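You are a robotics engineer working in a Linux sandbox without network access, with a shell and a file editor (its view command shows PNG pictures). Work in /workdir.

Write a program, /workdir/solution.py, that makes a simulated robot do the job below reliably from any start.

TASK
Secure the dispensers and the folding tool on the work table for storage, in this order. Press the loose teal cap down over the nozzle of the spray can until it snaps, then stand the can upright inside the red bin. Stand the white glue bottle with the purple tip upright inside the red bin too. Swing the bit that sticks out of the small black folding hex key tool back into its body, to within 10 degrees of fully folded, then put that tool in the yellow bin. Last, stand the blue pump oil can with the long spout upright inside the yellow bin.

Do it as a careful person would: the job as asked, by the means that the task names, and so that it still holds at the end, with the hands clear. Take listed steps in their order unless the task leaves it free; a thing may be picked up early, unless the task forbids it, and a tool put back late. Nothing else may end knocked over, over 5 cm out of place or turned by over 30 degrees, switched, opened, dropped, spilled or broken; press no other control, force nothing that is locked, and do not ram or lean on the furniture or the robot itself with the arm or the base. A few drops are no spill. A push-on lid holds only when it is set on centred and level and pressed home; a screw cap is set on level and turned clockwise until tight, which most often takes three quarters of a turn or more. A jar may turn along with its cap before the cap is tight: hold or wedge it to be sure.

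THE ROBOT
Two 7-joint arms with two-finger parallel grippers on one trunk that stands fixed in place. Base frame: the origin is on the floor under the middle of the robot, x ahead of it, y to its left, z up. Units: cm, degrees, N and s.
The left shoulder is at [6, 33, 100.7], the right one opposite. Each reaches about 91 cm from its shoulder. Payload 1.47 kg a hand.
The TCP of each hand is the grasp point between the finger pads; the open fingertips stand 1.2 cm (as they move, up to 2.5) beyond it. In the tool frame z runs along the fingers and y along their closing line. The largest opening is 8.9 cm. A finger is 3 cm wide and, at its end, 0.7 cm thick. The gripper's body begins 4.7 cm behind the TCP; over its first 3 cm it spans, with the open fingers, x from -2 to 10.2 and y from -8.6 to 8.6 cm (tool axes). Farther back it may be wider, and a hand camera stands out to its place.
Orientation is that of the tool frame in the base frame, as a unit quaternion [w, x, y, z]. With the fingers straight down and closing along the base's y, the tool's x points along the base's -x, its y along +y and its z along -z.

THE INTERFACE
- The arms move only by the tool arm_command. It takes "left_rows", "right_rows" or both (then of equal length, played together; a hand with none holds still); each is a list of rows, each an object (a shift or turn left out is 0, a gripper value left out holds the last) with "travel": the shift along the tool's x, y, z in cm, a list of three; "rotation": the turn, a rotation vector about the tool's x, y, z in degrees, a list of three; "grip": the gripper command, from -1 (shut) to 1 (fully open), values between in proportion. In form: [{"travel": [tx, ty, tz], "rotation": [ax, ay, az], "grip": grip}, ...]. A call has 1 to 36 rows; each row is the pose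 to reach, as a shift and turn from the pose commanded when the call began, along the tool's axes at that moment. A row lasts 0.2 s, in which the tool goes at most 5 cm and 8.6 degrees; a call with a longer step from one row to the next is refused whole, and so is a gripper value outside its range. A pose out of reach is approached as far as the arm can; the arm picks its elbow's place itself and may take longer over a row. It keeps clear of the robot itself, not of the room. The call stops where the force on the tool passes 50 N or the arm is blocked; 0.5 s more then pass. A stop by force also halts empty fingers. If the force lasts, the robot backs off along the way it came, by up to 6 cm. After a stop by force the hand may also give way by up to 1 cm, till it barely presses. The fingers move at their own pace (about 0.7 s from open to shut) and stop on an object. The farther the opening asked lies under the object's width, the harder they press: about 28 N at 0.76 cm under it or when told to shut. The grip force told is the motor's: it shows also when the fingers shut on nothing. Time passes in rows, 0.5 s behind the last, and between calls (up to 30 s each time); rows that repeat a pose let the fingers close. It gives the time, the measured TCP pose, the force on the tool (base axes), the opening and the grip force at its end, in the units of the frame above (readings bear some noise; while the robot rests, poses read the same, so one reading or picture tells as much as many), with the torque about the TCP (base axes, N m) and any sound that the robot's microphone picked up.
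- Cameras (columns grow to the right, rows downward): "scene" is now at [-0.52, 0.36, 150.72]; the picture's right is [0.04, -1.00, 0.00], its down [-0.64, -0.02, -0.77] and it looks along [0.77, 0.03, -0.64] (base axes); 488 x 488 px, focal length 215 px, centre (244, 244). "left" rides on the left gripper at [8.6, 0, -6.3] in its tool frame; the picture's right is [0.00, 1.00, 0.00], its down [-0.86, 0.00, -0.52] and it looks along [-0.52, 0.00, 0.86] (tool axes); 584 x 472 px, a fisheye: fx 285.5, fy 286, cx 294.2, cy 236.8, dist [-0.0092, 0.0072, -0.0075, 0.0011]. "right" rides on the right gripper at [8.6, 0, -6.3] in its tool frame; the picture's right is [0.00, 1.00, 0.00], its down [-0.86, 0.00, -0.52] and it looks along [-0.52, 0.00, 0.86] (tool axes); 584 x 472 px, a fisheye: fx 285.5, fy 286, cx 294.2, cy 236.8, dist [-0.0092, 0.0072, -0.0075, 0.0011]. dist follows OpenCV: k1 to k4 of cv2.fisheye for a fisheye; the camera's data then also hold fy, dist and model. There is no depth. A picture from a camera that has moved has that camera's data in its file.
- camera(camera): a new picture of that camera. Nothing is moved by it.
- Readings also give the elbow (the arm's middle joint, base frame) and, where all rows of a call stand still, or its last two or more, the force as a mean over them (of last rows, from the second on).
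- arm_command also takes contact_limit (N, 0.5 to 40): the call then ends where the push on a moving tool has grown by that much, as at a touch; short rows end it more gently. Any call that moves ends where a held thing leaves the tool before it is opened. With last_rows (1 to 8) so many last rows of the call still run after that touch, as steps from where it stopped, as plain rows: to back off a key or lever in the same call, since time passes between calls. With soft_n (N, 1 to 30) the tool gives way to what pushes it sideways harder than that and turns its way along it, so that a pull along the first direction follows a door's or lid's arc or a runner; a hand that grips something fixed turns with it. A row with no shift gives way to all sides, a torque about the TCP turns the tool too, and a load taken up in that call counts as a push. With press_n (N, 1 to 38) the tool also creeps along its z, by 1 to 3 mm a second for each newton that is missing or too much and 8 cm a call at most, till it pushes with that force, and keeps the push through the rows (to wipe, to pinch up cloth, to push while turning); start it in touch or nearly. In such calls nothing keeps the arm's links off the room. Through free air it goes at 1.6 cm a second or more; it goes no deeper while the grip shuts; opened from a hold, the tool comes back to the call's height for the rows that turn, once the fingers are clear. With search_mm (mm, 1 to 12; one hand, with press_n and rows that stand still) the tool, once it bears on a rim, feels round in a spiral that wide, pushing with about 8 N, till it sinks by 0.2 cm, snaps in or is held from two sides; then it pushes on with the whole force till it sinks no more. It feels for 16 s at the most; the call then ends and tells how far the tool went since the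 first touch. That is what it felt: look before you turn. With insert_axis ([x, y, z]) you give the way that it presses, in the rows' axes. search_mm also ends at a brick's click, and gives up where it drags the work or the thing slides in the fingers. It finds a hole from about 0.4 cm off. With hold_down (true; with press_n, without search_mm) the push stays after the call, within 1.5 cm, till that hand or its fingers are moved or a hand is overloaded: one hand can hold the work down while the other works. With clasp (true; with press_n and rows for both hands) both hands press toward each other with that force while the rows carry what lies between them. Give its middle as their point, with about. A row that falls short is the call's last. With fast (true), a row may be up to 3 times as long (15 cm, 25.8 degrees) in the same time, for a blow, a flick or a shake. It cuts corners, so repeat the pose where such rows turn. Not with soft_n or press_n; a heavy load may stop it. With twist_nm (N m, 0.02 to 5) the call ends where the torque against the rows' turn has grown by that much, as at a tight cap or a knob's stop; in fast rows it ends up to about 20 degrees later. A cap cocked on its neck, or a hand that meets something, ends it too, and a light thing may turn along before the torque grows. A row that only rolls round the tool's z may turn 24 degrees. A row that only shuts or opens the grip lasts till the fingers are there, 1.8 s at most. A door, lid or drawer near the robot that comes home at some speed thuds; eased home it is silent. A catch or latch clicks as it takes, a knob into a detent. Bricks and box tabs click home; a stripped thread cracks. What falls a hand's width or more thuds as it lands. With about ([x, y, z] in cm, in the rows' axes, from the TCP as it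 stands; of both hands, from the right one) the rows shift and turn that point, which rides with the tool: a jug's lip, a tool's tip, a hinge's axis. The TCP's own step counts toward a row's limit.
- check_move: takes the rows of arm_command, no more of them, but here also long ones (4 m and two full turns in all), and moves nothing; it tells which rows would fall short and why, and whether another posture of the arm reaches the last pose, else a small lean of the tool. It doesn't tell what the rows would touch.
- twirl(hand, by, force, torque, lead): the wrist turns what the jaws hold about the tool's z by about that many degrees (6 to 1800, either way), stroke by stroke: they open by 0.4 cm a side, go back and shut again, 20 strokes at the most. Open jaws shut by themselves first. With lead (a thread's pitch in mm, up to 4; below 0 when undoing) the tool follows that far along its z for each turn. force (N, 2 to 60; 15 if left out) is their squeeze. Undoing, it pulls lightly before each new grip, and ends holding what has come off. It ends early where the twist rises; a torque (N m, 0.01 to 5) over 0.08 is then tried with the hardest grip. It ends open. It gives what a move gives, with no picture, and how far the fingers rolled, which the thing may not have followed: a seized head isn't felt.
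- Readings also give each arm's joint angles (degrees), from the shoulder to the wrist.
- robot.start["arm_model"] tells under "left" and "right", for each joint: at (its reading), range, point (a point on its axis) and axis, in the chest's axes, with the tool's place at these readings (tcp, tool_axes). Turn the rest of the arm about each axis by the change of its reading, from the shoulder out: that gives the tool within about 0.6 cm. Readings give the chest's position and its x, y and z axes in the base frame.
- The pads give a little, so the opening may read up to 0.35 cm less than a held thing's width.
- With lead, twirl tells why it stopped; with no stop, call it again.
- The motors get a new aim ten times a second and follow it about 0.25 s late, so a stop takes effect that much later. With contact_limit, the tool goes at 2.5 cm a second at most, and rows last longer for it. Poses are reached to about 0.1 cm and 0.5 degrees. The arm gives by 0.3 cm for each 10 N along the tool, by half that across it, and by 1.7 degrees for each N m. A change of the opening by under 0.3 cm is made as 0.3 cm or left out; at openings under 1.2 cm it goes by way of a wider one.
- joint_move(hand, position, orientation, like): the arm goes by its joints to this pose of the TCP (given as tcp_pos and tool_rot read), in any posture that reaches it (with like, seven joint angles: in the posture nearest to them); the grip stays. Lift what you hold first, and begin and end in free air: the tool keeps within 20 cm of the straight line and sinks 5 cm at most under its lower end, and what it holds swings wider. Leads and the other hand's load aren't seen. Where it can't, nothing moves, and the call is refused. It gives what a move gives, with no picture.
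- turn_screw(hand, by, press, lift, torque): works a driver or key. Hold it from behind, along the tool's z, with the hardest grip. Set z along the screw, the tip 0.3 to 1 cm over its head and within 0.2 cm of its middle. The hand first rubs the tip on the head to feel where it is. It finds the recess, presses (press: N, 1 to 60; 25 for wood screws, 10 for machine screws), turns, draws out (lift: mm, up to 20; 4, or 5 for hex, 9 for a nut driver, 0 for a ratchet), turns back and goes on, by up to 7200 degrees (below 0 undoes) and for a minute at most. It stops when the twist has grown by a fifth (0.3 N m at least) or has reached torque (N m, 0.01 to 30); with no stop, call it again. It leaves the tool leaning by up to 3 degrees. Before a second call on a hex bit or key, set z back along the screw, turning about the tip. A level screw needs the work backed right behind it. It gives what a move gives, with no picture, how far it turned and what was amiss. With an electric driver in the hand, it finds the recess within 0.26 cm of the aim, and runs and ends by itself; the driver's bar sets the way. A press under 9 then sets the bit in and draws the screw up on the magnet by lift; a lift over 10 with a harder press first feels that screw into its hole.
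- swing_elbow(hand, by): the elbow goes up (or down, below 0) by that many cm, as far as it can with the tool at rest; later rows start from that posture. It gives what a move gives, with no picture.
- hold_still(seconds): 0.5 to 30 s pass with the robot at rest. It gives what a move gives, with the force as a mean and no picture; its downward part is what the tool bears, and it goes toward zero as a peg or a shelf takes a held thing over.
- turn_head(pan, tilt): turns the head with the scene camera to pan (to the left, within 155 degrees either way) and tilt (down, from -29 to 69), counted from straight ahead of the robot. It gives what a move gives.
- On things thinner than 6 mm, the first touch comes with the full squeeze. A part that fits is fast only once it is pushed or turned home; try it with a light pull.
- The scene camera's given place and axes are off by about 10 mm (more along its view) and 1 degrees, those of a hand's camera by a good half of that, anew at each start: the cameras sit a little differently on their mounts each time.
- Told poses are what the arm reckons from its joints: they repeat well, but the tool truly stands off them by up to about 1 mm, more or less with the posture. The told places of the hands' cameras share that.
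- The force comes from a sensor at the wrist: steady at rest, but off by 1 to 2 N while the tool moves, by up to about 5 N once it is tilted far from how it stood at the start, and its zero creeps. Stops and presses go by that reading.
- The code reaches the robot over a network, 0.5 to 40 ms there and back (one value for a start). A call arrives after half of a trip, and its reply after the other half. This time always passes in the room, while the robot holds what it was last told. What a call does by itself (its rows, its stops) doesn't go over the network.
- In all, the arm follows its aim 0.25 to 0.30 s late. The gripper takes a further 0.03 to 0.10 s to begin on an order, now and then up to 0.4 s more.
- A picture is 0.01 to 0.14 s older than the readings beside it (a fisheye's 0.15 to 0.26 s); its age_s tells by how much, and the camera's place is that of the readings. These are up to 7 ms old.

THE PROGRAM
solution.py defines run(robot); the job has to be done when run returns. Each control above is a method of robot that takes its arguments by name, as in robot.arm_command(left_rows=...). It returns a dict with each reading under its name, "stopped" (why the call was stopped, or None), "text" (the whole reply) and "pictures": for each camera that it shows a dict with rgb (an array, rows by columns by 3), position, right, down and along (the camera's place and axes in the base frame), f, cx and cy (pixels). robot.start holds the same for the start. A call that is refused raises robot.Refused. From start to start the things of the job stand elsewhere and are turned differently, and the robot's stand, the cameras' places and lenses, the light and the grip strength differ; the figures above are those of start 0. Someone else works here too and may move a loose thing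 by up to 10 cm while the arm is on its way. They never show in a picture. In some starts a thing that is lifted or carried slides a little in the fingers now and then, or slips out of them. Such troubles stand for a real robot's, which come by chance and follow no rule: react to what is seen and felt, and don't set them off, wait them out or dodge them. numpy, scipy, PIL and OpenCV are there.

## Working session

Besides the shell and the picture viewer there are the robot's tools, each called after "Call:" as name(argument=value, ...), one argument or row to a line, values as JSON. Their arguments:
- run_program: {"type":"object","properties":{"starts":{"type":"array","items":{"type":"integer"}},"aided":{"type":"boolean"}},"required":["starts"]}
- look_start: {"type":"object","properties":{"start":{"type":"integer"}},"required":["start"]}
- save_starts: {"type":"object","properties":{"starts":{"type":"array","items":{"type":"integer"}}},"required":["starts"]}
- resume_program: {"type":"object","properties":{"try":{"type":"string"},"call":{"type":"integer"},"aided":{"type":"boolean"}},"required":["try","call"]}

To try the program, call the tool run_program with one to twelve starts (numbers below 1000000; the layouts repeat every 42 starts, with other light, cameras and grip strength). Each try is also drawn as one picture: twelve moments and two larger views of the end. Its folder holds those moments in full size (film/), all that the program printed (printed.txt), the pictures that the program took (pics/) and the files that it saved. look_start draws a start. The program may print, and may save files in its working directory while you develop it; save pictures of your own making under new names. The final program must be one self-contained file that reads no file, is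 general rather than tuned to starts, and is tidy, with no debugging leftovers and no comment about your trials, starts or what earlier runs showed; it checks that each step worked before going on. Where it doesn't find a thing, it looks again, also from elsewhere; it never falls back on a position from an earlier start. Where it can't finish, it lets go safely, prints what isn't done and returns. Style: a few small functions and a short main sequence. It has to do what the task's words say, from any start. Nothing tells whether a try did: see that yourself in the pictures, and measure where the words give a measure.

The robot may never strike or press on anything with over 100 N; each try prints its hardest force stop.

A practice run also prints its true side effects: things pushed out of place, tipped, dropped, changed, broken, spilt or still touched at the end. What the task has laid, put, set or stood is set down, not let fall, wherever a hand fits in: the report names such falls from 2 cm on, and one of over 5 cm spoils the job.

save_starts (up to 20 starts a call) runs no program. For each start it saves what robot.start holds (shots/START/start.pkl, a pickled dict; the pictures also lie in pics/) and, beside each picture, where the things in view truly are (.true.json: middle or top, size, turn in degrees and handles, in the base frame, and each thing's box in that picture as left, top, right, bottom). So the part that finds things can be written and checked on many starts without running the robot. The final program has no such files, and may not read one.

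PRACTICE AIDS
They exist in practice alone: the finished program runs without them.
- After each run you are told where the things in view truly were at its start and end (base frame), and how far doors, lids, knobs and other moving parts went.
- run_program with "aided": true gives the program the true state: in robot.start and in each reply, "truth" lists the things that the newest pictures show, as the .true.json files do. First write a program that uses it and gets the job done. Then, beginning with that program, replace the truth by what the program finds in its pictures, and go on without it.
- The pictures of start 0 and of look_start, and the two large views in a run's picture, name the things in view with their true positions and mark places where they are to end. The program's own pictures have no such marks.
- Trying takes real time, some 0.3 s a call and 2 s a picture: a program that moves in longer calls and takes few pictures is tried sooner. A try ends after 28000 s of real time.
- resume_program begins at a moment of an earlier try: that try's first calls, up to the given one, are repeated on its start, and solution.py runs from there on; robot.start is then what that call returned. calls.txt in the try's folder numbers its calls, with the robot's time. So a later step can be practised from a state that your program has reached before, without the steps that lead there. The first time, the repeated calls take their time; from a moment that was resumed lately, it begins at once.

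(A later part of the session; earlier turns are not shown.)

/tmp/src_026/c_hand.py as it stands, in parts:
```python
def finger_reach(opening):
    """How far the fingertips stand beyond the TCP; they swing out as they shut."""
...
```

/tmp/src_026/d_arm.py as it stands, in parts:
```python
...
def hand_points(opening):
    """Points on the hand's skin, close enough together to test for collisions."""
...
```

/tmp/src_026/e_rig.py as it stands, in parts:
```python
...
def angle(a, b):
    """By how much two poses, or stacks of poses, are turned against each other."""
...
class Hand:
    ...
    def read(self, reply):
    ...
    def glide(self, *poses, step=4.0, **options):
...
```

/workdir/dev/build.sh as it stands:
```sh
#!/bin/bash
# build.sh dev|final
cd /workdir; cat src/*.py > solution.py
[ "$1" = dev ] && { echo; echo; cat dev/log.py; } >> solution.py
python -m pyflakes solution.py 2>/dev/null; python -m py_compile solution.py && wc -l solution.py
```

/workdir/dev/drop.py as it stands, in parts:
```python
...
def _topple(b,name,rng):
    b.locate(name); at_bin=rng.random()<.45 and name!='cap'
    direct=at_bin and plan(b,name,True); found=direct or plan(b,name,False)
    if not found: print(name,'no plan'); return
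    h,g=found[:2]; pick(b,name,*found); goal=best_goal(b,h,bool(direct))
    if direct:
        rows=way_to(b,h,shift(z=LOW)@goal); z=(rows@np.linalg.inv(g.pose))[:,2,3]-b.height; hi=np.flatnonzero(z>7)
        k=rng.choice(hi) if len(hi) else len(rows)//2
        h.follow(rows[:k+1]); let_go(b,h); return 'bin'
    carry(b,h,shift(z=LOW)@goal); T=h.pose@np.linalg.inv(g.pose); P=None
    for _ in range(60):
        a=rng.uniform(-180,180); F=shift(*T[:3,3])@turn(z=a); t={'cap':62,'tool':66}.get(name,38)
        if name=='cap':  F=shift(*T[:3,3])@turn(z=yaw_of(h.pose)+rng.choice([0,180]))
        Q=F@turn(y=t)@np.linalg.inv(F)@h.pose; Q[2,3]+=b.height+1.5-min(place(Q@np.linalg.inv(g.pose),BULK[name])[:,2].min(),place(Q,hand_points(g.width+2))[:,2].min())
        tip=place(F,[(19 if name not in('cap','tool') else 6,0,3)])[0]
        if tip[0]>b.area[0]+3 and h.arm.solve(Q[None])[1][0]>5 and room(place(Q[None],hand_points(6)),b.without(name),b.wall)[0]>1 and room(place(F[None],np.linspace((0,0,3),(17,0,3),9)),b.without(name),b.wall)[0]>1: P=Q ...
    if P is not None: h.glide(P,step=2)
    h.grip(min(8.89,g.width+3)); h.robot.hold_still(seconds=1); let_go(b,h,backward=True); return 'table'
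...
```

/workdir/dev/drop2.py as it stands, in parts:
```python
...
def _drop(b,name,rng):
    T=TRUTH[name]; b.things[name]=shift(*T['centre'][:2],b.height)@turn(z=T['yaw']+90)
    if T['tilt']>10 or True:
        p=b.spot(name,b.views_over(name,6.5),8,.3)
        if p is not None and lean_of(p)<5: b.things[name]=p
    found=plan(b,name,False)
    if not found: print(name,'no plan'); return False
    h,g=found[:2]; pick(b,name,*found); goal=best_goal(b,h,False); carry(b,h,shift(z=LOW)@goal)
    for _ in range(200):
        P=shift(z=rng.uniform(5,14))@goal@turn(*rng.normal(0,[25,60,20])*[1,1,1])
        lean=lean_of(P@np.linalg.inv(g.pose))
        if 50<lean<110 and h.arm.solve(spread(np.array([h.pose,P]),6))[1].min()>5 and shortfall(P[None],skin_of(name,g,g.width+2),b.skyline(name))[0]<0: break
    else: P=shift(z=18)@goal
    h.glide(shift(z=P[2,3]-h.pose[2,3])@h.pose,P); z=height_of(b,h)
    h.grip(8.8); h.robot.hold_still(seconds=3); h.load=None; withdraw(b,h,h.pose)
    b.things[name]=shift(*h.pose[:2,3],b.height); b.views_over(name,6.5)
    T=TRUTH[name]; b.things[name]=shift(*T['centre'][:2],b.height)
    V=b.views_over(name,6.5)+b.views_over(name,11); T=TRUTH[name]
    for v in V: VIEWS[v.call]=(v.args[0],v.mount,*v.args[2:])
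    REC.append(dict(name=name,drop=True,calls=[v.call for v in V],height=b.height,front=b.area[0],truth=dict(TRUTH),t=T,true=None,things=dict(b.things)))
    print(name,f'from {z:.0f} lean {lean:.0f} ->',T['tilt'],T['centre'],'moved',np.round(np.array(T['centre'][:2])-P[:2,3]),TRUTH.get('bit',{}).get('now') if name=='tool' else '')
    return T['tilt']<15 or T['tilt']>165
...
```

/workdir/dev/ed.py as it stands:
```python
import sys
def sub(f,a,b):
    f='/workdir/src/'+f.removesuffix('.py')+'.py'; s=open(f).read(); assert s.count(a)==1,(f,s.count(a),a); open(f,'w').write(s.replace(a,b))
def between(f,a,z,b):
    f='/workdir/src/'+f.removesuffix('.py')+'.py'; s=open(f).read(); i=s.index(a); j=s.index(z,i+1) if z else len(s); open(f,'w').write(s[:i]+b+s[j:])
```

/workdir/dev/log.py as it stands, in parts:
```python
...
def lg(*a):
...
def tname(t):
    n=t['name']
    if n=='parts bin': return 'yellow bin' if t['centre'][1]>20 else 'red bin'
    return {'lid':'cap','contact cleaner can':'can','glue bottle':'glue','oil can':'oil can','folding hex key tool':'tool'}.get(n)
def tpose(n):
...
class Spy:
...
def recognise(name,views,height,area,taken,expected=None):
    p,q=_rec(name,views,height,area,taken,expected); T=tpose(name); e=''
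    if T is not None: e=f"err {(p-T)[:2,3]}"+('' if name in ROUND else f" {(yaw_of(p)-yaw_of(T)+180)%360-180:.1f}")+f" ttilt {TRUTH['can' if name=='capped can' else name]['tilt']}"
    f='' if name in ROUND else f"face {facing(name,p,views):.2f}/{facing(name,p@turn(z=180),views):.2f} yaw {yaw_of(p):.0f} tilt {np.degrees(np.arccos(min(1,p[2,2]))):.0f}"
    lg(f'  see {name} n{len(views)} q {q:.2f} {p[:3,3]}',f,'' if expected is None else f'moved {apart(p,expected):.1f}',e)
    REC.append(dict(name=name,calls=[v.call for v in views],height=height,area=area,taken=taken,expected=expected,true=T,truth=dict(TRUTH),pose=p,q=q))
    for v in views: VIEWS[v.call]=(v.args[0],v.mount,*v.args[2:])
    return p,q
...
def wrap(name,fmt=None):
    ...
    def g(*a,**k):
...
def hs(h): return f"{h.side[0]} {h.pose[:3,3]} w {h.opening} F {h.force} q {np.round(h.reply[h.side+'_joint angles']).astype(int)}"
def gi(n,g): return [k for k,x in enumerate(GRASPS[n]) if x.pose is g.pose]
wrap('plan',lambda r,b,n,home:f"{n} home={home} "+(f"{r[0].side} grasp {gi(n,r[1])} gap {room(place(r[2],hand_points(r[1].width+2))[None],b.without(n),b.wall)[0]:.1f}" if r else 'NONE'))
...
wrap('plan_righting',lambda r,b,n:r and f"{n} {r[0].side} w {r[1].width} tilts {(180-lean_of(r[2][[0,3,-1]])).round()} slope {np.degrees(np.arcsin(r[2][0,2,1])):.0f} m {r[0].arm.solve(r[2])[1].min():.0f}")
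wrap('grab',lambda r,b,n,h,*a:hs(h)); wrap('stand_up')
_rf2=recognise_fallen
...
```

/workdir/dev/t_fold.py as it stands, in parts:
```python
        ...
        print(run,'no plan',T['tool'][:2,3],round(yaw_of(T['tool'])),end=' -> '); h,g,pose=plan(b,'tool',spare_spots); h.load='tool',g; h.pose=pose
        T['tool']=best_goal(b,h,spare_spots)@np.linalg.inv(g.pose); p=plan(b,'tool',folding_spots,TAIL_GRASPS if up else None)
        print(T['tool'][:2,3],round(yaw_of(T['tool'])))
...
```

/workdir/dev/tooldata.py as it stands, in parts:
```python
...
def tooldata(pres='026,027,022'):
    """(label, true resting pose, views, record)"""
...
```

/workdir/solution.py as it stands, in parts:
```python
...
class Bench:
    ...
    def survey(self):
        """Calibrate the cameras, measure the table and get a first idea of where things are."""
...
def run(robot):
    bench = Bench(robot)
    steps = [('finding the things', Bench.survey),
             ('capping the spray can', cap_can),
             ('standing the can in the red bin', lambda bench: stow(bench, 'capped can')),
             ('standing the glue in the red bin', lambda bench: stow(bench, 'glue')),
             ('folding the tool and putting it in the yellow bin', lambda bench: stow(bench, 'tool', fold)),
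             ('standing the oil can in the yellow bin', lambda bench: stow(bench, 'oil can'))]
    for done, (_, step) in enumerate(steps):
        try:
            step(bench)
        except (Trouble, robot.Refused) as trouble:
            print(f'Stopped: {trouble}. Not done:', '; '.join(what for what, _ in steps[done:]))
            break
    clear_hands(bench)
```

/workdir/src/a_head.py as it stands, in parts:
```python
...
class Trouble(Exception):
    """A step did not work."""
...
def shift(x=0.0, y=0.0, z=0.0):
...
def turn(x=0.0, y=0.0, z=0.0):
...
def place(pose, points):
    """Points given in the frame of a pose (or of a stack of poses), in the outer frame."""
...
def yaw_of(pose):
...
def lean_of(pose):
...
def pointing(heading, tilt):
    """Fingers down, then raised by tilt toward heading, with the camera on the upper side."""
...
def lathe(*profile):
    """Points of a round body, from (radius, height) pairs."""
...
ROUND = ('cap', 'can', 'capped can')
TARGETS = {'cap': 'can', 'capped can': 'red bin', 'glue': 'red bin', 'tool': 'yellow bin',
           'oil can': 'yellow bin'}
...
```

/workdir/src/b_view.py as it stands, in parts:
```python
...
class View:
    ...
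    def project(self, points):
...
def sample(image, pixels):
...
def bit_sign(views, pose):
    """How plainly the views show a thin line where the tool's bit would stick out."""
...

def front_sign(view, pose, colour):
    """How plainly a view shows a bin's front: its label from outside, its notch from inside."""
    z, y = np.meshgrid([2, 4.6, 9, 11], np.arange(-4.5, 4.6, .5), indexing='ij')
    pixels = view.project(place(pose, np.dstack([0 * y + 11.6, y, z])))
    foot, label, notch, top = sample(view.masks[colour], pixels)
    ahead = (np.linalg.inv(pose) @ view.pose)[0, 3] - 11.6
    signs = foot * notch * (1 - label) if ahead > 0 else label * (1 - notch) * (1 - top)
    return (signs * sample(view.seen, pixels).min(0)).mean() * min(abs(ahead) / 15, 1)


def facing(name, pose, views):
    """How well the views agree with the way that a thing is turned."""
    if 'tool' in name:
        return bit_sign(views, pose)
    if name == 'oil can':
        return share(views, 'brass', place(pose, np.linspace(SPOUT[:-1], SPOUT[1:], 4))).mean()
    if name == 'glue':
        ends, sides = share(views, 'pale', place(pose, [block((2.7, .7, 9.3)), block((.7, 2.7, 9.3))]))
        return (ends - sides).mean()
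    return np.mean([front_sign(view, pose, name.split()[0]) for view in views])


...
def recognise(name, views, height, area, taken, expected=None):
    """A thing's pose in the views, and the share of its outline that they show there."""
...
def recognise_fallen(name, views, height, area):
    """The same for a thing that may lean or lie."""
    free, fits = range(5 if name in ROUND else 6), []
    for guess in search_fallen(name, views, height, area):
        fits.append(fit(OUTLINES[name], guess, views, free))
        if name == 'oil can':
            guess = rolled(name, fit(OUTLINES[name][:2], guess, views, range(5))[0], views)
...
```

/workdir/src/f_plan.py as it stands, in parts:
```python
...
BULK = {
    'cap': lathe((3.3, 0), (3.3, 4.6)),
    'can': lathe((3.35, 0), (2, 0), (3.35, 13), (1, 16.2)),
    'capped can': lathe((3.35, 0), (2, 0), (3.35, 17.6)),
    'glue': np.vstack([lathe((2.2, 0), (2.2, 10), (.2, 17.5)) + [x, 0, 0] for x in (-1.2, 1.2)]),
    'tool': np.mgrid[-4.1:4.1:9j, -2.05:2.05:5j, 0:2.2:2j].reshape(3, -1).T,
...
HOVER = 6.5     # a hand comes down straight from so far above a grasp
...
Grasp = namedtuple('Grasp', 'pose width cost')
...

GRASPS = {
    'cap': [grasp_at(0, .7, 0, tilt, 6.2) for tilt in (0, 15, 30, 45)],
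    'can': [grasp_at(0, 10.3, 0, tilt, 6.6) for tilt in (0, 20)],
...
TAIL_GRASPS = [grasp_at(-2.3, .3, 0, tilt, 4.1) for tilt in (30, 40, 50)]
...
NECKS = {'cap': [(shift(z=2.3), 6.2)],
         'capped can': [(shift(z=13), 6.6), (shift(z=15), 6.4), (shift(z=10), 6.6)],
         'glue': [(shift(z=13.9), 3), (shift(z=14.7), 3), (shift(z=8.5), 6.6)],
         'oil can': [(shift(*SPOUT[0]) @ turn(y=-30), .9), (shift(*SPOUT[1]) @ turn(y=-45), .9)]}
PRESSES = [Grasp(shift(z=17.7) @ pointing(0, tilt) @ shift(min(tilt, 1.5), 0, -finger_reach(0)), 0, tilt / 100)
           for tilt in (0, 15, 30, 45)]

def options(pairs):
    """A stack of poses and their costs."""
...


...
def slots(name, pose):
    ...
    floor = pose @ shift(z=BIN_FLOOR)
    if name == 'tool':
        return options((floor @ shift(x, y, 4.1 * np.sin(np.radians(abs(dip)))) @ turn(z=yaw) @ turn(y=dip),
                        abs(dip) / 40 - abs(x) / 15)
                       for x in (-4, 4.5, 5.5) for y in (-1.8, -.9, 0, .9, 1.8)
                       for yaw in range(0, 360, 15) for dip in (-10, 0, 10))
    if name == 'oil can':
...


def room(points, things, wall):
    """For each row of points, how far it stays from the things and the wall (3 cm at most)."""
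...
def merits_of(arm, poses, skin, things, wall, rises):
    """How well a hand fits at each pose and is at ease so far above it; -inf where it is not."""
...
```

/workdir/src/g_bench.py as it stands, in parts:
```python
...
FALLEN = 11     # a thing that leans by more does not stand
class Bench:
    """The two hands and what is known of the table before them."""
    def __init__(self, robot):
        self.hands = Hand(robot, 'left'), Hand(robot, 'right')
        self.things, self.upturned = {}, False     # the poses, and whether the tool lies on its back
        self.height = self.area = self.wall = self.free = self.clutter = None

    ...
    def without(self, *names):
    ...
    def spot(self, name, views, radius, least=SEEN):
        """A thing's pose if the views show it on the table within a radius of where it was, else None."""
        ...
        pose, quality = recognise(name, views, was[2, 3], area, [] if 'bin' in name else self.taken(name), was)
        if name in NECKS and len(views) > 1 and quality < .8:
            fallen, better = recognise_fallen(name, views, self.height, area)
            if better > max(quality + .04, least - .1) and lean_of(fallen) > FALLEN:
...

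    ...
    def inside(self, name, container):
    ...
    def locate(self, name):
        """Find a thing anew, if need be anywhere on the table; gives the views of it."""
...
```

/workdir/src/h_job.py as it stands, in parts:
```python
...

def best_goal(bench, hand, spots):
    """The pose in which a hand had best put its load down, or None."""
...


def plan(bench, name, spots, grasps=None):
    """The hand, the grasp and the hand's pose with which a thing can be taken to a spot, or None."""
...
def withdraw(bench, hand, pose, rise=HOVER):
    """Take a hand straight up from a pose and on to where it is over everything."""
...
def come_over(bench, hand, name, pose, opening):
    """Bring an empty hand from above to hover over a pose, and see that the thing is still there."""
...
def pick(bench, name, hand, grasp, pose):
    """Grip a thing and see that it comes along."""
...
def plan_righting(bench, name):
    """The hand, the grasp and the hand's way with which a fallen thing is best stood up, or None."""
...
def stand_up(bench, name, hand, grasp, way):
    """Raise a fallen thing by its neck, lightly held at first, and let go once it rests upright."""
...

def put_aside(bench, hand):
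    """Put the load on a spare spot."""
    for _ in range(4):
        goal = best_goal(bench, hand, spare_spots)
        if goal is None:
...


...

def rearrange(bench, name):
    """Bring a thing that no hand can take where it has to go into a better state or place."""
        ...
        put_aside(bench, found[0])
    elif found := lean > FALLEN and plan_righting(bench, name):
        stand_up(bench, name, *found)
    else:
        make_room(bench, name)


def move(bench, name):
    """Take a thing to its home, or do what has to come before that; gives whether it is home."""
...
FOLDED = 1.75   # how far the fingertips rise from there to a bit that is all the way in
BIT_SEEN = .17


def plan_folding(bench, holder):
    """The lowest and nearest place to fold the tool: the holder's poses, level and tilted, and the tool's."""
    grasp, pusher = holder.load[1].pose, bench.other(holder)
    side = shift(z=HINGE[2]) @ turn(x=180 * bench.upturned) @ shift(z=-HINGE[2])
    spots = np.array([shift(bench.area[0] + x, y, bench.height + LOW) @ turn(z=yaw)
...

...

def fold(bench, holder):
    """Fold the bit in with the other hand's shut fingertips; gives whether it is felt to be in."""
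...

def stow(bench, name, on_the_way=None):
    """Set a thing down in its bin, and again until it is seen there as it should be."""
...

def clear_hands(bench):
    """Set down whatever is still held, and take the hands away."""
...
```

View /tmp/m.png

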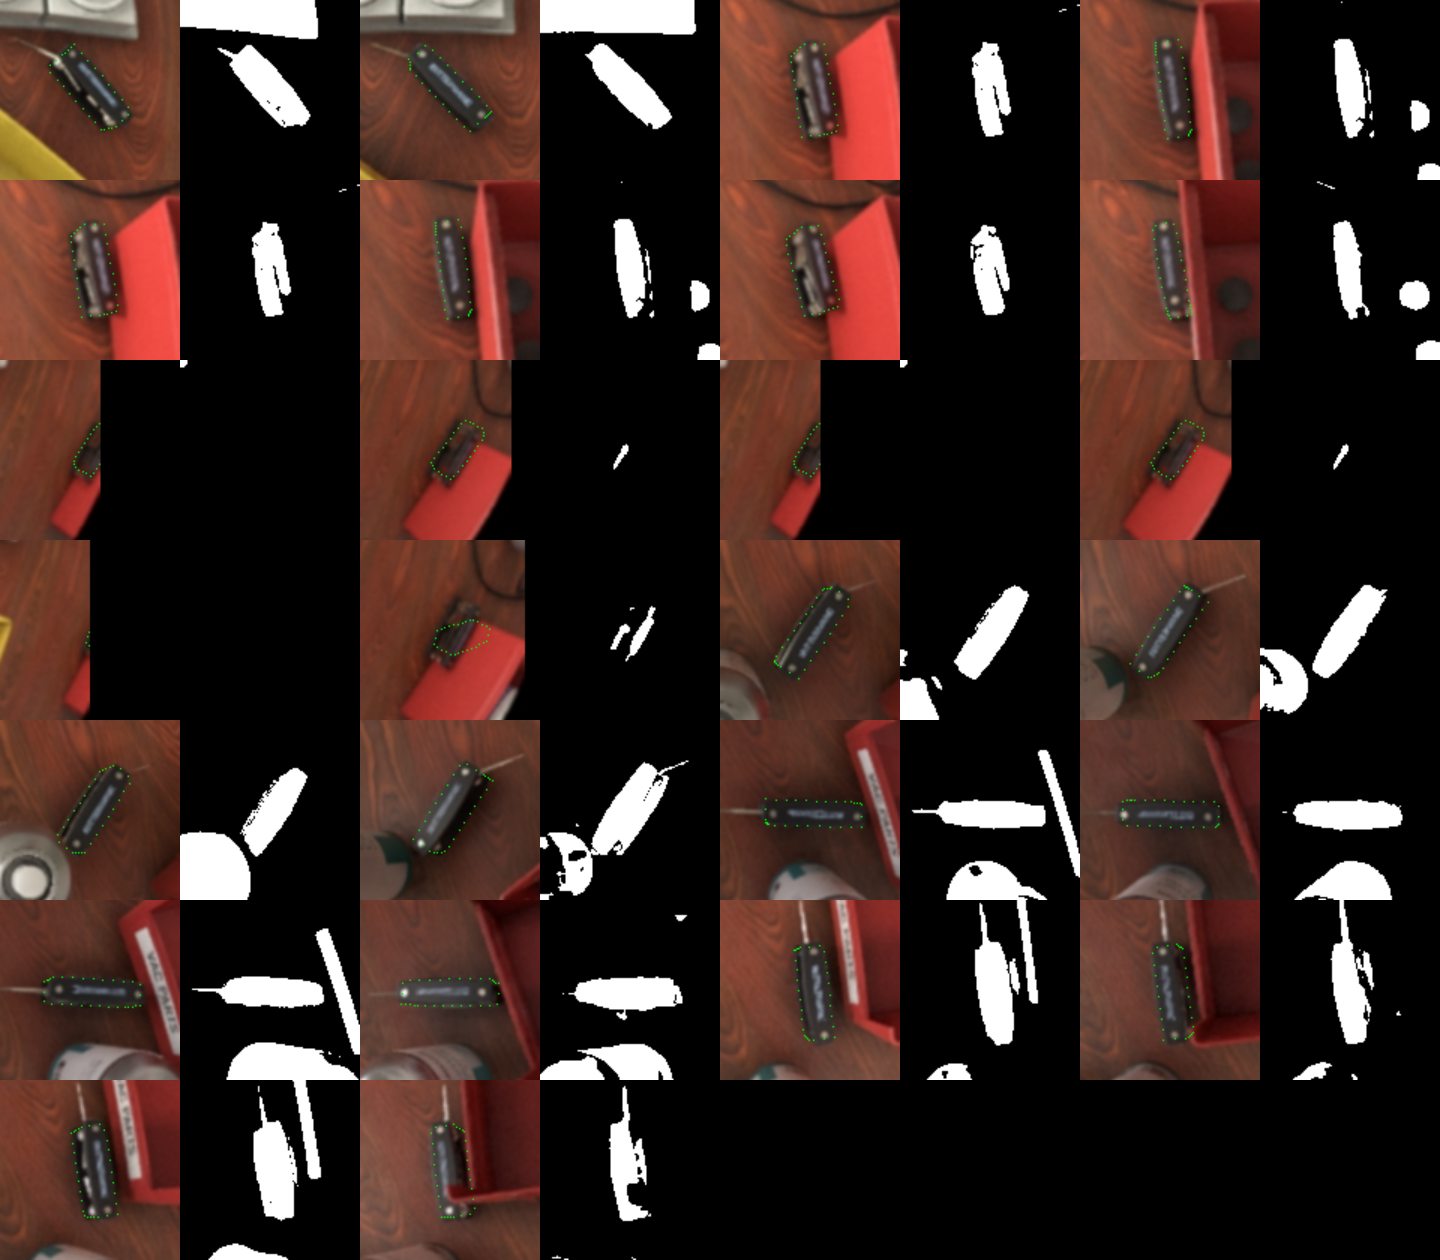

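```bash
cd /workdir; cat > dev/t_tool2.py <<'EOF'
exec(open('/workdir/dev/tooldata.py').read())
def stripes(views,pose,x0,x1):
    x,y=np.meshgrid(np.arange(x0,x1,.1),np.arange(-1.3,1.31,.08),indexing='ij')
    out=[]
    for v in views:
        light=np.log(sample(v.rgb,v.project(place(pose,np.dstack([x,y,0*x+1.7])))).mean(2)+.05).mean(0)
        out.append(np.std(light-gaussian_filter(light,5)))
    return np.mean(out)
def bright(views,pose,x0,x1):
    x,y=np.meshgrid(np.arange(x0,x1,.1),np.arange(-1.1,1.11,.08),indexing='ij')
    return np.mean([np.log(sample(v.rgb,v.project(place(pose,np.dstack([x,y,0*x+1.7])))).mean(2)+.05).mean() for v in views])
for k,(lab,P,V,r) in enumerate(tooldata('026,027,022,023')):
    if ' t90' in lab or ' t179' not in lab and k%3: continue
    H=r['height']; area=np.array([P[0,3]-12,P[0,3]+12,P[1,3]-12,P[1,3]+12])
    pose,q=recognise('tool',V,P[2,3],area,[])
    if angle(pose,P)>90: pose=pose@turn(z=180)
    print(lab.ljust(20),f"q {q:.2f} bit {bit_sign(V,pose):.2f}/{bit_sign(V,pose@turn(z=180)):.2f} stripes",np.array([stripes(V,pose,*x) for x in ((-3.2,-2),(-1.5,-.4),(.4,1.5),(2,3.2))]).round(3)*100,'bright',np.array([bright(V,pose,*x) for x in ((-3.2,-2),(-1.5,-.4),(.4,1.5),(2,3.2))]),flush=True)
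EOF
time python dev/t_tool2.py 2>&1
```

```text
22_1 t1 b178         q 0.83 bit 0.94/0.03 stripes [27.2 11.3  9.7 11.9] bright [-1.1  -1.35 -1.32 -1.12]
22_1 t1 b176         q 0.79 bit 0.85/0.06 stripes [26.3  7.7  9.6 14.8] bright [-1.08 -1.48 -1.42 -1.59]
22_1 t1 b176         q 0.81 bit 1.16/0.08 stripes [26.4  7.3  9.4 15.9] bright [-1.12 -1.51 -1.45 -1.58]
22_1 t1 b176         q 0.82 bit 1.19/0.08 stripes [26.1  7.   8.8 16.4] bright [-1.08 -1.51 -1.44 -1.57]
22_12 t1 b0          q 0.83 bit 0.01/0.01 stripes [22.5 13.5 10.8 16.4] bright [-1.13 -1.45 -1.45 -1.3 ]
22_15 t1 b178        q 0.86 bit 1.09/0.01 stripes [28.  11.7  9.8 15.3] bright [-1.2  -1.51 -1.48 -1.41]
22_2 t1 b176         q 0.77 bit 0.63/0.01 stripes [26.2  8.9  7.2 12. ] bright [-1.28 -1.37 -1.37 -1.45]
22_6 t1 b0           q 0.86 bit 0.01/0.02 stripes [22.4  9.7 11.9 16.2] bright [-1.56 -1.82 -1.81 -1.63]
22_6 t1 b0           q 0.60 bit 0.01/0.01 stripes [16.5  4.9  7.8 25.9] bright [-1.23 -1.42 -1.62 -1.54]
22_6 t1 b0           q 0.60 bit 0.01/0.01 stripes [19.1  5.   6.2 24.8] bright [-1.18 -1.35 -1.48 -1.47]
22_6 t1 b0           q 0.58 bit 0.01/0.02 stripes [19.5  4.8  7.5 25.2] bright [-1.2  -1.36 -1.56 -1.48]
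23_10 t1 b178        q 0.87 bit 0.99/0.01 stripes [28.9  9.1  6.7 16.1] bright [-1.06 -1.38 -1.34 -1.41]
23_10 t1 b169        q 0.79 bit 0.57/0.04 stripes [23.4 11.9 11.9 19.3] bright [-1.59 -1.42 -1.39 -1.43]
23_12 t1 b178        q 0.81 bit 0.80/0.05 stripes [31.9  6.5  9.5 18.6] bright [-1.26 -1.4  -1.36 -1.54]
23_3 t1 b178         q 0.81 bit 0.56/0.05 stripes [24.5 14.6 11.3 16.9] bright [-1.15 -1.33 -1.38 -1.48]
23_4 t1 b178         q 0.79 bit 0.64/0.03 stripes [32.7 11.3  9.2 14.7] bright [-1.39 -1.45 -1.47 -1.7 ]
23_4 t1 b179         q 0.83 bit 0.86/0.01 stripes [15.9  7.1  6.8 12.2] bright [-1.67 -1.61 -1.61 -1.89]
23_5 t1 b170         q 0.83 bit 0.50/0.02 stripes [29.8 10.1  9.6 17.3] bright [-1.35 -1.45 -1.51 -1.75]
23_8 t179 b180       q 0.86 bit 0.59/0.01 stripes [18.7 25.9 16.5 12.5] bright [-0.94 -1.02 -1.47 -1.32]
23_9 t1 b178         q 0.81 bit 0.96/0.01 stripes [19.4  8.   6.9 17.6] bright [-0.83 -1.2  -1.25 -1.27]
23_9 t1 b177         q 0.86 bit 0.78/0.01 stripes [17.4  5.9  5.3 16.2] bright [-1.3  -1.35 -1.38 -1.18]
26_14 t1 b178        q 0.81 bit 0.72/0.02 stripes [26.2 14.1 14.5 14.1] bright [-1.18 -1.28 -1.2  -1.25]
26_18 t1 b178        q 0.84 bit 1.00/0.00 stripes [36.3 15.6 14.3 15.9] bright [-1.3  -1.46 -1.39 -1.43]
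26_19 t1 b0          q 0.87 bit 0.02/0.01 stripes [18.5  7.7  8.8 14.4] bright [-1.43 -1.58 -1.6  -1.49]
26_21 t1 b178        q 0.88 bit 0.57/0.00 stripes [20.4 10.7  9.4 11.1] bright [-1.06 -1.29 -1.23 -1.25]
26_23 t1 b178        q 0.74 bit 0.47/0.03 stripes [24.5  7.3 11.2 14.6] bright [-1.26 -1.41 -1.34 -1.48]
26_24 t1 b0          q 0.84 bit 0.01/0.01 stripes [27.1 11.8 13.2 19.6] bright [-1.11 -1.41 -1.43 -1.27]
27_10 t1 b175        q 0.82 bit 0.99/0.02 stripes [29.5 11.2  9.  12.3] bright [-1.01 -1.38 -1.34 -1.36]
27_18 t179 b178      q 0.86 bit 1.02/0.02 stripes [33.7 38.5 30.  22.4] bright [-1.21 -1.26 -1.4  -1.29]
27_18 t179 b178      q 0.83 bit 0.86/0.02 stripes [32.5 36.8 28.9 17.2] bright [-1.19 -1.22 -1.49 -1.4 ]
27_18 t179 b141      q 0.80 bit 0.09/0.01 stripes [35.2 44.8 27.2 15.6] bright [-1.39 -1.36 -1.67 -1.46]
27_18 t179 b141      q 0.69 bit 0.06/0.02 stripes [35.9 39.7 26.7 13.6] bright [-1.29 -1.26 -1.69 -1.55]
27_19 t1 b172        q 0.84 bit 0.71/0.03 stripes [33.9  8.9  7.4 13.4] bright [-1.22 -1.52 -1.51 -1.57]
27_4 t179 b180       q 0.85 bit 0.96/0.03 stripes [25.7 43.9 18.3 18.6] bright [-0.88 -1.05 -1.55 -1.14]
27_4 t179 b180       q 0.84 bit 1.03/0.02 stripes [25.1 39.8 22.6 18.6] bright [-0.92 -1.06 -1.5  -1.09]
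27_4 t179 b168       q 0.86 bit 0.73/0.03 stripes [33.9 43.9 26.1 16.9] bright [-1.49 -1.5  -1.79 -1.71]
27_4 t179 b168       q 0.81 bit 0.96/0.03 stripes [32.7 44.4 30.1 18.9] bright [-1.35 -1.28 -1.7  -1.6 ]
27_9 t179 b176       q 0.85 bit 0.95/0.02 stripes [31.6 40.4 22.9 20.4] bright [-1.02 -1.04 -1.33 -1.32]
27_9 t179 b176       q 0.84 bit 1.07/0.01 stripes [32.  42.3 24.2 23.2] bright [-0.82 -0.84 -1.28 -1.31]
real	0m9.789s
user	0m9.305s
sys	0m0.697s
```

```bash
cd /workdir; cat > /tmp/e.py <<'EOF'
exec(open('/workdir/dev/ed.py').read())
sub('b_view','''def front_sign(view''','''def key_sign(views, pose, x):
    """How plainly the views show the stripes of the tool's keys across its top at x."""
    x, y = np.mgrid[x - .55:x + .55:.1, -1.3:1.31:.08]
    tops = [sample(view.rgb, view.project(place(pose, np.dstack([x, y, 0 * x + 1.7])))) for view in views]
    light = np.log(np.mean(tops, 3) + .05).mean(1)
    return np.std(light - gaussian_filter(light, (0, 5)), 1).mean()


def front_sign(view''')
sub('b_view','''        return bit_sign(views, pose)
''','''        return bit_sign(views, pose) + key_sign(views, pose, -2.6) + key_sign(views, pose, -1)
''')
sub('b_view','''    free, fits = range(5 if name in ROUND else 6), []
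''','''    if name == 'tool':
        pose, quality = recognise('tool on edge', views, height, area, [])
        return pose @ shift(0, 1.1, 2.05) @ turn(x=90), quality
    free, fits = range(5 if name in ROUND else 6), []
''')
sub('g_bench','''        if name in NECKS and len(views) > 1 and quality < .8:
            fallen, better = recognise_fallen(name, views, self.height, area)''','''        if name in (*NECKS, 'tool') and len(views) > 1 and quality < .8:
            fallen, better = recognise_fallen(name, views, was[2, 3], area)''')
sub('g_bench','''        self.things, self.upturned = {}, False     # the poses, and whether the tool lies on its back
''','''        self.things = {}    # the pose of each thing
''')
between('f_plan','PRESSES = [','def options(','''PRESSES = [press_at(17.7, tilt) for tilt in (0, 15, 30, 45)]


''')
sub('f_plan','''GRASPS = {
''','''def press_at(height, tilt):
    """The shut fingertips on top of something."""
    return Grasp(shift(z=height) @ pointing(0, tilt) @ shift(min(tilt, 1.5), 0, -finger_reach(0)), 0, tilt / 100)


GRASPS = {
''')
sub('h_job','''def rearrange(bench, name):''','''def plan_dragging(bench, name):
    """The hand, its pose and the sideways pull that take a low thing to open table, or None."""
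    def merits(hand, poses):
        return merits_of(hand.arm, poses, hand_points(0), around, bench.wall, (HOVER, 0)) - poses[:, 2, 2]

    body, around, plans = place(bench.things[name], BULK[name]), bench.without(name), []
    foot = shift(*body.mean(0)[:2]) @ turn(z=yaw_of(bench.things[name]))
    poses = np.array([foot @ turn(z=yaw) @ press_at(body[:, 2].max(), tilt).pose
                      for yaw in range(0, 360, 30) for tilt in (0, 20, 35)])
    for hand, bearing, length in itertools.product(bench.hands, (60, 90, 120, 240, 270, 300), (4, 7)):
        pull = shift(*(foot @ turn(z=bearing))[:3, 0] * length)
        ring = place(pull @ foot, lathe((6, bench.height + 1)))
        both = np.minimum(merits(hand, poses), merits(hand, pull @ poses))
        if both.max() > -np.inf and room(place(pull, body), around, bench.wall) > .5:
            merit = both.max() + 3 * room(ring[:, None], around, bench.wall).mean() + length / 4
            merit -= np.linalg.norm(bench.free - ring.mean(0)[:2], axis=1).min() / 3
            plans.append((merit, hand, poses[np.argmax(both)], pull))
    return max(plans, key=lambda found: found[0])[1:] if plans else None


def drag(bench, name, hand, pose, pull):
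    """Draw a thing along with the shut fingertips on its top; one that stands on edge tips over."""
    come_over(bench, hand, name, pose, 0)
    hand.glide(shift(z=2) @ pose)
    if hand.glide(shift(z=-1) @ pose, step=.3, contact_limit=3):
        hand.glide(pull @ hand.pose, step=.3, press_n=4)
        bench.things[name] = pull @ bench.things[name]
    withdraw(bench, hand, hand.pose)


def rearrange(bench, name):''')
sub('h_job','''    elif found := lean > FALLEN and plan_righting(bench, name):
        stand_up(bench, name, *found)
''','''    elif found := name == 'tool' and plan_dragging(bench, name):
        drag(bench, name, *found)
    elif found := name in NECKS and lean > FALLEN and plan_righting(bench, name):
        stand_up(bench, name, *found)
''')
sub('h_job','''def put_aside(bench, hand):
    """Put the load on a spare spot."""
    for _ in range(4):
        goal = best_goal(bench, hand, spare_spots)''','''def put_aside(bench, hand, spots=spare_spots):
    """Put the load on a spare spot."""
    for _ in range(4):
        goal = best_goal(bench, hand, spots) if hand.load else None''')
sub('h_job','''best_goal(bench, hand, spots) if hand.load else None''','''best_goal(bench, hand, spots)''')
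sub('h_job','BIT_SEEN = .17\n','BIT_SEEN, KEYS_SEEN = .17, .21\n')
sub('h_job','def plan_folding(bench, holder):','def plan_folding(bench, holder, upturned):')
sub('h_job','turn(x=180 * bench.upturned)','turn(x=180 * upturned)')
sub('h_job','def fold(bench, holder):','def fold(bench, holder, upturned):')
sub('h_job','plan_folding(bench, holder)\n','plan_folding(bench, holder, upturned)\n')
between('h_job','def stow(','def clear_hands(','''def fold_tool(bench):
    """Fold the tool until its bit is felt to be in and is no longer seen, and leave it on the table."""
    folded = False
    for _ in range(10):
        views = bench.locate('tool')
        pose = bench.things['tool']
        if folded and bit_sign(views, pose) < BIT_SEEN:
            return
        folded, flat, upturned = False, lean_of(pose) < FALLEN, key_sign(views, pose, -1) > KEYS_SEEN
        with contextlib.suppress(Lost):
            if found := flat and plan(bench, 'tool', folding_spots, TAIL_GRASPS if upturned else None):
                pick(bench, 'tool', *found)
                felt = fold(bench, found[0], upturned)
                put_aside(bench, found[0])
                folded = felt
            elif found := flat and upturned and plan(bench, 'tool', folding_spots):
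                pick(bench, 'tool', *found)
                put_aside(bench, found[0], folding_spots)
            else:
                rearrange(bench, 'tool')
    raise Trouble('the bit could not be folded in')


def stow(bench, name, prepare=Bench.locate):
    """Set a thing down in its bin, and again until it is seen there as it should be."""
    for _ in range(10):
        prepare(bench, name)
        bench.locate(TARGETS[name])
        if move(bench, name):
            views = bench.locate(name)
            bit_out = name == 'tool' and bit_sign(views, bench.things[name]) > BIT_SEEN
            if bench.inside(name, TARGETS[name]) and lean_of(bench.things[name]) < FALLEN and not bit_out:
                return
    raise Trouble(f'the {name} could not be put in the {TARGETS[name]}')


''')
EOF
python /tmp/e.py; grep -n "locate(TARGETS" -B3 -A3 src/h_job.py
```

```text
462-    """Set a thing down in its bin, and again until it is seen there as it should be."""
463-    for _ in range(10):
464-        prepare(bench, name)
465:        bench.locate(TARGETS[name])
466-        if move(bench, name):
467-            views = bench.locate(name)
468-            bit_out = name == 'tool' and bit_sign(views, bench.things[name]) > BIT_SEEN
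```

```bash
cd /workdir; cat > /tmp/e.py <<'EOF'
exec(open('/workdir/dev/ed.py').read())
sub('h_job','def stow(bench, name, prepare=Bench.locate):','def stow(bench, name):')
sub('h_job','''        prepare(bench, name)
        bench.locate(TARGETS[name])
''','''        bench.locate(TARGETS[name])
        if name == 'tool':
            fold_tool(bench)
        else:
            bench.locate(name)
''')
sub('h_job',"stow(bench, 'tool', fold)","stow(bench, 'tool')")
s=open('/workdir/dev/log.py').read()
s=s.replace("def gi(n,g): return [k for k,x in enumerate(GRASPS[n]) if x.pose is g.pose]","def gi(n,g): return [k for k,x in enumerate(GRASPS[n]+TAIL_GRASPS) if x.pose is g.pose]")
s=s.replace("""lambda r,b,n,home:f"{n} home={home} \"""","""lambda r,b,n,spots,*a:f"{n} {spots.__name__} \"""")
s=s.replace("wrap('grab',","wrap('drag',lambda r,b,n,h,p,pull:f'{h.side} pull {pull[:2,3]} tilt {180-lean_of(p):.0f}'); wrap('plan_folding',lambda r,b,h,up:f'up {up} frame {r[2][:3,3]} x {r[2][:3,0]}'); wrap('grab',")
s=s.replace("'glue bottle':'glue'","'glue bottle':'glue'").replace("""e=f"err {(p-T)[:2,3]}\"""","""e=f"err {(p-T)[:2,3]}\"""")
s=s.replace("    lg(f'  see {name} n","    if name=='tool': f+=f' bit {bit_sign(views,p):.2f} keys {key_sign(views,p,-1):.2f}'\n    lg(f'  see {name} n")
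open('/workdir/dev/log.py','w').write(s)
for f in ('drop','drop2'):
    s=open(f'/workdir/dev/{f}.py').read(); s=s.replace('plan(b,name,False)','plan(b,name,spare_spots)').replace('best_goal(b,h,False)','best_goal(b,h,spare_spots)'); open(f'/workdir/dev/{f}.py','w').write(s)
EOF
python /tmp/e.py; cat dev/drop.py; cat > dev/tool_only.py <<'EOF'

# experiment: the tool alone
def _run(robot):
    b=Bench(robot); b.survey()
    try: stow(b,'tool')
    except Trouble as e: print('trouble',e)
    clear_hands(b)
EOF
dev/build.sh dev; cat dev/tool_only.py >> solution.py
```

```text
# experiment: topple things, then stand them up
def _truth(b,name):
    t=TRUTH.get('can' if name=='capped can' else name)
    return t and f"tilt {t['tilt']} c {t['centre']}"
def _topple(b,name,rng):
    b.locate(name); at_bin=rng.random()<.45 and name!='cap'
    direct=at_bin and plan(b,name,True); found=direct or plan(b,name,spare_spots)
    if not found: print(name,'no plan'); return
    h,g=found[:2]; pick(b,name,*found); goal=best_goal(b,h,bool(direct))
    if direct:
        rows=way_to(b,h,shift(z=LOW)@goal); z=(rows@np.linalg.inv(g.pose))[:,2,3]-b.height; hi=np.flatnonzero(z>7)
        k=rng.choice(hi) if len(hi) else len(rows)//2
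        h.follow(rows[:k+1]); let_go(b,h); return 'bin'
    carry(b,h,shift(z=LOW)@goal); T=h.pose@np.linalg.inv(g.pose); P=None
    for _ in range(60):
        a=rng.uniform(-180,180); F=shift(*T[:3,3])@turn(z=a); t={'cap':62,'tool':66}.get(name,38)
        if name=='cap':  F=shift(*T[:3,3])@turn(z=yaw_of(h.pose)+rng.choice([0,180]))
        Q=F@turn(y=t)@np.linalg.inv(F)@h.pose; Q[2,3]+=b.height+1.5-min(place(Q@np.linalg.inv(g.pose),BULK[name])[:,2].min(),place(Q,hand_points(g.width+2))[:,2].min())
        tip=place(F,[(19 if name not in('cap','tool') else 6,0,3)])[0]
        if tip[0]>b.area[0]+3 and h.arm.solve(Q[None])[1][0]>5 and room(place(Q[None],hand_points(6)),b.without(name),b.wall)[0]>1 and room(place(F[None],np.linspace((0,0,3),(17,0,3),9)),b.without(name),b.wall)[0]>1: P=Q; break
    if P is not None: h.glide(P,step=2)
    h.grip(min(8.89,g.width+3)); h.robot.hold_still(seconds=1); let_go(b,h,backward=True); return 'table'
def _recover(b,name):
    for k in range(4):
        if name!='cap': b.locate('red bin')
        V=b.locate(name); b.hands[0].rest(); lean=lean_of(b.things[name])
        print(f'   {name} seen lean {lean:.0f} n{len(V)}','BIN' if b.stowed(name) else '',_truth(b,name),f'call {CALLS[0]}')
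        t=TRUTH.get('can' if name=='capped can' else name)
        REC.append(dict(name=name,drop=True,calls=[v.call for v in V],height=b.height,front=b.area[0],truth=dict(TRUTH),t=t,true=None,things=dict(b.things)))
        if lean<FALLEN: return k
        with contextlib.suppress(Lost):
            f=plan_righting(b,name)
            stand_up(b,name,*f) if f else make_room(b,name)
    raise Trouble('still down')
def _run(robot):
    b=Bench(robot); b.survey(); rng=np.random.default_rng(int(abs(b.things['glue'][1,3])*1000))
    for name in NAMES:
        try:
            if name=='capped can': cap_can(b)
            print(name,_topple(b,name,rng)); _recover(b,name)
        except Trouble as e:
            print(name,'trouble',e); clear_hands(b)
            if name in('cap','capped can'): return
NAMES=('glue','oil can','capped can')
1659 solution.py
```

Call:
run_program(
  starts=[0,14,18,24],
  aided=true,
)

```text
start 0: the program ran to its end; ended at 203 s after 127 calls; force stops 0; side effects: none; picture: runs/028_start0/film.png
truly, at the start (base frame, cm): contact cleaner can middle [60.6, 7.5, 79.6], turned -45.0 degrees; glue bottle middle [71.9, -36.4, 80.2], turned -20.0 degrees; folding hex key tool middle [71.6, 16.9, 72.6], turned 35.0 degrees; parts bin middle [65.0, 37.1, 77.7], turned -147.0 degrees; oil can middle [76.3, -55.2, 80.8], turned 32.0 degrees; parts bin middle [67.8, -13.7, 77.7], turned -161.0 degrees
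truly, at the end (base frame, cm): contact cleaner can middle [60.6, 7.5, 79.6], turned -45.0 degrees; parts bin top [67.8, -13.7, 71.9], turned -161.0 degrees; glue bottle middle [71.9, -36.4, 80.2], turned -20.0 degrees; fold-out cross-head bit middle [60.4, 39.9, 73.1], turned to 0.1 degrees (shut 0.0, open 180.0); folding hex key tool middle [61.6, 40.4, 73.0], turned 123.0 degrees; parts bin middle [65.0, 37.1, 77.7], turned -147.0 degrees; oil can middle [76.3, -55.2, 80.8], turned 32.0 degrees; parts bin top [65.0, 37.1, 71.9], turned -147.0 degrees
truly, parts that move: fold-out cross-head bit turns from 0 (shut) to 180 (open) degrees: 178 at the start, -0 to 178 on the way, 0.1 at the end; five millimetre hex key turns from 0 (shut) to 180 (open) degrees: 0 at the start, 0 to 5.1 on the way, 5.1 at the end; six millimetre hex key turns from 0 (shut) to 180 (open) degrees: 0 at the start, 0 to 6 on the way, 6 at the end; four millimetre hex key turns from 0 (shut) to 180 (open) degrees: 0 at the start, 0 to 4.9 on the way, 4.9 at the end; three millimetre hex key turns from 0 (shut) to 180 (open) degrees: 0 at the start, 0 to 7.6 on the way, 7.6 at the end; two millimetre hex key turns from 0 (shut) to 180 (open) degrees: 0 at the start, 0 to 5.9 on the way, 5.9 at the end

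start 14: the program ran to its end; ended at 180 s after 109 calls; force stops 0; side effects: none; picture: runs/028_start14/film.png
truly, at the start (base frame, cm): contact cleaner can middle [66.9, 20.7, 79.6], turned -5.0 degrees; parts bin top [61.2, -8.8, 71.9], turned 117.0 degrees; glue bottle middle [60.5, -27.3, 80.2], turned -165.0 degrees; fold-out cross-head bit middle [71.6, 15.6, 72.5], turned to 178.0 degrees (shut 0.0, open 180.0); folding hex key tool middle [72.3, 10.4, 72.6], turned 10.0 degrees; parts bin middle [65.9, 43.9, 77.7], turned 16.0 degrees; oil can middle [78.6, -57.7, 80.8], turned 66.0 degrees; parts bin middle [61.2, -8.8, 77.7], turned 117.0 degrees
truly, at the end (base frame, cm): contact cleaner can middle [66.8, 20.7, 79.6], turned -5.0 degrees; parts bin top [61.2, -8.8, 71.9], turned 117.0 degrees; glue bottle middle [60.5, -27.3, 80.2], turned -165.0 degrees; fold-out cross-head bit middle [67.5, 39.7, 73.1], turned to 0.1 degrees (shut 0.0, open 180.0); folding hex key tool middle [68.8, 39.9, 73.0], turned 106.0 degrees; parts bin middle [65.9, 43.9, 77.7], turned 16.0 degrees; oil can middle [78.6, -57.7, 80.8], turned 66.0 degrees; parts bin top [65.9, 43.9, 71.9], turned 16.0 degrees; grey fan plug middle [55.0, -72.5, 93.0], turned -180.0 degrees
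truly, parts that move: fold-out cross-head bit turns from 0 (shut) to 180 (open) degrees: 178 at the start, -0 to 178 on the way, 0.1 at the end; five millimetre hex key turns from 0 (shut) to 180 (open) degrees: 0 at the start, 0 to 0.2 on the way, 0.2 at the end; six millimetre hex key turns from 0 (shut) to 180 (open) degrees: 0 at the start, 0 to 0.2 on the way, 0.2 at the end; four millimetre hex key turns from 0 (shut) to 180 (open) degrees: 0 at the start, 0 to 0.2 on the way, 0.2 at the end; fan rotor turns from 0 (shut) to 360 (open) degrees: -0 at the start, -0 to -0 on the way, -0 at the end; hand vacuum switch turns from -11 (shut) to 11 (open) degrees: -11 at the start, -11 to -11 on the way, -11 at the end; three millimetre hex key turns from 0 (shut) to 180 (open) degrees: 0 at the start, 0 to 0.2 on the way, 0.2 at the end; two millimetre hex key turns from 0 (shut) to 180 (open) degrees: 0 at the start, 0 to 0.2 on the way, 0.2 at the end

start 18: the program ran to its end; ended at 170 s after 108 calls; force stops 0; side effects: none; picture: runs/028_start18/film.png
truly, at the start (base frame, cm): contact cleaner can middle [52.7, 24.0, 79.6], turned 59.0 degrees; parts bin top [45.2, -1.7, 71.9], turned -168.0 degrees; glue bottle middle [37.9, -28.2, 80.2], turned -151.0 degrees; folding hex key tool middle [59.0, 11.6, 72.6], turned -2.0 degrees; parts bin middle [52.6, 49.5, 77.7], turned 168.0 degrees; oil can middle [64.7, -48.2, 80.8], turned 177.0 degrees; parts bin top [52.6, 49.5, 71.9], turned 168.0 degrees; lid middle [42.0, 28.0, 73.8], turned 90.0 degrees; parts bin middle [45.2, -1.7, 77.7], turned -168.0 degrees; spare nozzle wheel middle [45.0, -10.1, 72.4], turned -168.0 degrees; spare nozzle wheel middle [50.2, -8.3,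 72.4], turned -168.0 degrees
truly, at the end (base frame, cm): contact cleaner can middle [52.7, 24.0, 79.6], turned 59.0 degrees; parts bin top [45.2, -1.7, 71.9], turned -168.0 degrees; glue bottle middle [37.9, -28.2, 80.2], turned -151.0 degrees; fold-out cross-head bit middle [54.0, 54.1, 73.1], turned to 0.1 degrees (shut 0.0, open 180.0); folding hex key tool middle [55.3, 53.6, 73.0], turned 78.0 degrees; parts bin middle [52.6, 49.5, 77.7], turned 168.0 degrees; oil can middle [64.7, -48.2, 80.8], turned 177.0 degrees; parts bin top [52.6, 49.5, 71.9], turned 168.0 degrees; grey fan plug middle [40.0, -67.5, 93.0], turned 180.0 degrees; lid middle [42.0, 28.0, 73.8], turned 90.0 degrees
truly, parts that move: fold-out cross-head bit turns from 0 (shut) to 180 (open) degrees: 178 at the start, -0 to 178 on the way, 0.1 at the end; five millimetre hex key turns from 0 (shut) to 180 (open) degrees: 0 at the start, 0 to 0.1 on the way, 0.1 at the end; six millimetre hex key turns from 0 (shut) to 180 (open) degrees: 0 at the start, 0 to 0.1 on the way, 0.1 at the end; four millimetre hex key turns from 0 (shut) to 180 (open) degrees: 0 at the start, 0 to 0.1 on the way, 0.1 at the end; fan rotor turns from 0 (shut) to 360 (open) degrees: -0 at the start, -0 to -0 on the way, -0 at the end; two millimetre hex key turns from 0 (shut) to 180 (open) degrees: 0 at the start, 0 to 0.1 on the way, 0.1 at the end; three millimetre hex key turns from 0 (shut) to 180 (open) degrees: 0 at the start, 0 to 0.1 on the way, 0.1 at the end

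start 24: the program ran to its end; ended at 179 s after 110 calls; force stops 0; side effects: none; picture: runs/028_start24/film.png
truly, at the start (base frame, cm): contact cleaner can middle [54.6, 1.8, 79.6], turned 89.0 degrees; glue bottle middle [66.2, -35.0, 80.2], turned -174.0 degrees; folding hex key tool middle [70.9, 12.5, 72.6], turned -30.0 degrees; parts bin middle [63.1, 36.5, 77.7], turned 100.0 degrees; oil can middle [54.2, -42.8, 80.8], turned 101.0 degrees; parts bin top [63.1, 36.5, 71.9], turned 100.0 degrees; lid middle [57.0, 18.0, 73.8], turned 90.0 degrees
truly, at the end (base frame, cm): contact cleaner can middle [54.6, 1.8, 79.6], turned 89.0 degrees; parts bin top [64.4, -18.0, 71.9], turned -170.0 degrees; glue bottle middle [66.2, -35.0, 80.2], turned -174.0 degrees; fold-out cross-head bit middle [67.6, 36.9, 73.1], turned to 0.1 degrees (shut 0.0, open 180.0); folding hex key tool middle [67.5, 38.2, 73.0], turned -169.0 degrees; parts bin middle [63.1, 36.5, 77.7], turned 100.0 degrees; oil can middle [54.2, -42.8, 80.8], turned 101.0 degrees; parts bin top [63.1, 36.5, 71.9], turned 100.0 degrees; grey fan plug middle [55.0, -77.5, 93.0], turned 180.0 degrees
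truly, parts that move: fold-out cross-head bit turns from 0 (shut) to 180 (open) degrees: 178 at the start, -0 to 178 on the way, 0.1 at the end; six millimetre hex key turns from 0 (shut) to 180 (open) degrees: 0 at the start, 0 to 0.1 on the way, 0.1 at the end; five millimetre hex key turns from 0 (shut) to 180 (open) degrees: 0 at the start, 0 to 0.1 on the way, 0.1 at the end; four millimetre hex key turns from 0 (shut) to 180 (open) degrees: 0 at the start, 0 to 0.1 on the way, 0.1 at the end; hand vacuum switch turns from -11 (shut) to 11 (open) degrees: -11 at the start, -11 to -11 on the way, -11 at the end; fan rotor turns from 0 (shut) to 360 (open) degrees: -0 at the start, -0 to -0 on the way, -0 at the end; three millimetre hex key turns from 0 (shut) to 180 (open) degrees: 0 at the start, 0 to 0.1 on the way, 0.1 at the end; two millimetre hex key turns from 0 (shut) to 180 (open) degrees: 0 at the start, 0 to 0.1 on the way, 0.1 at the end
```

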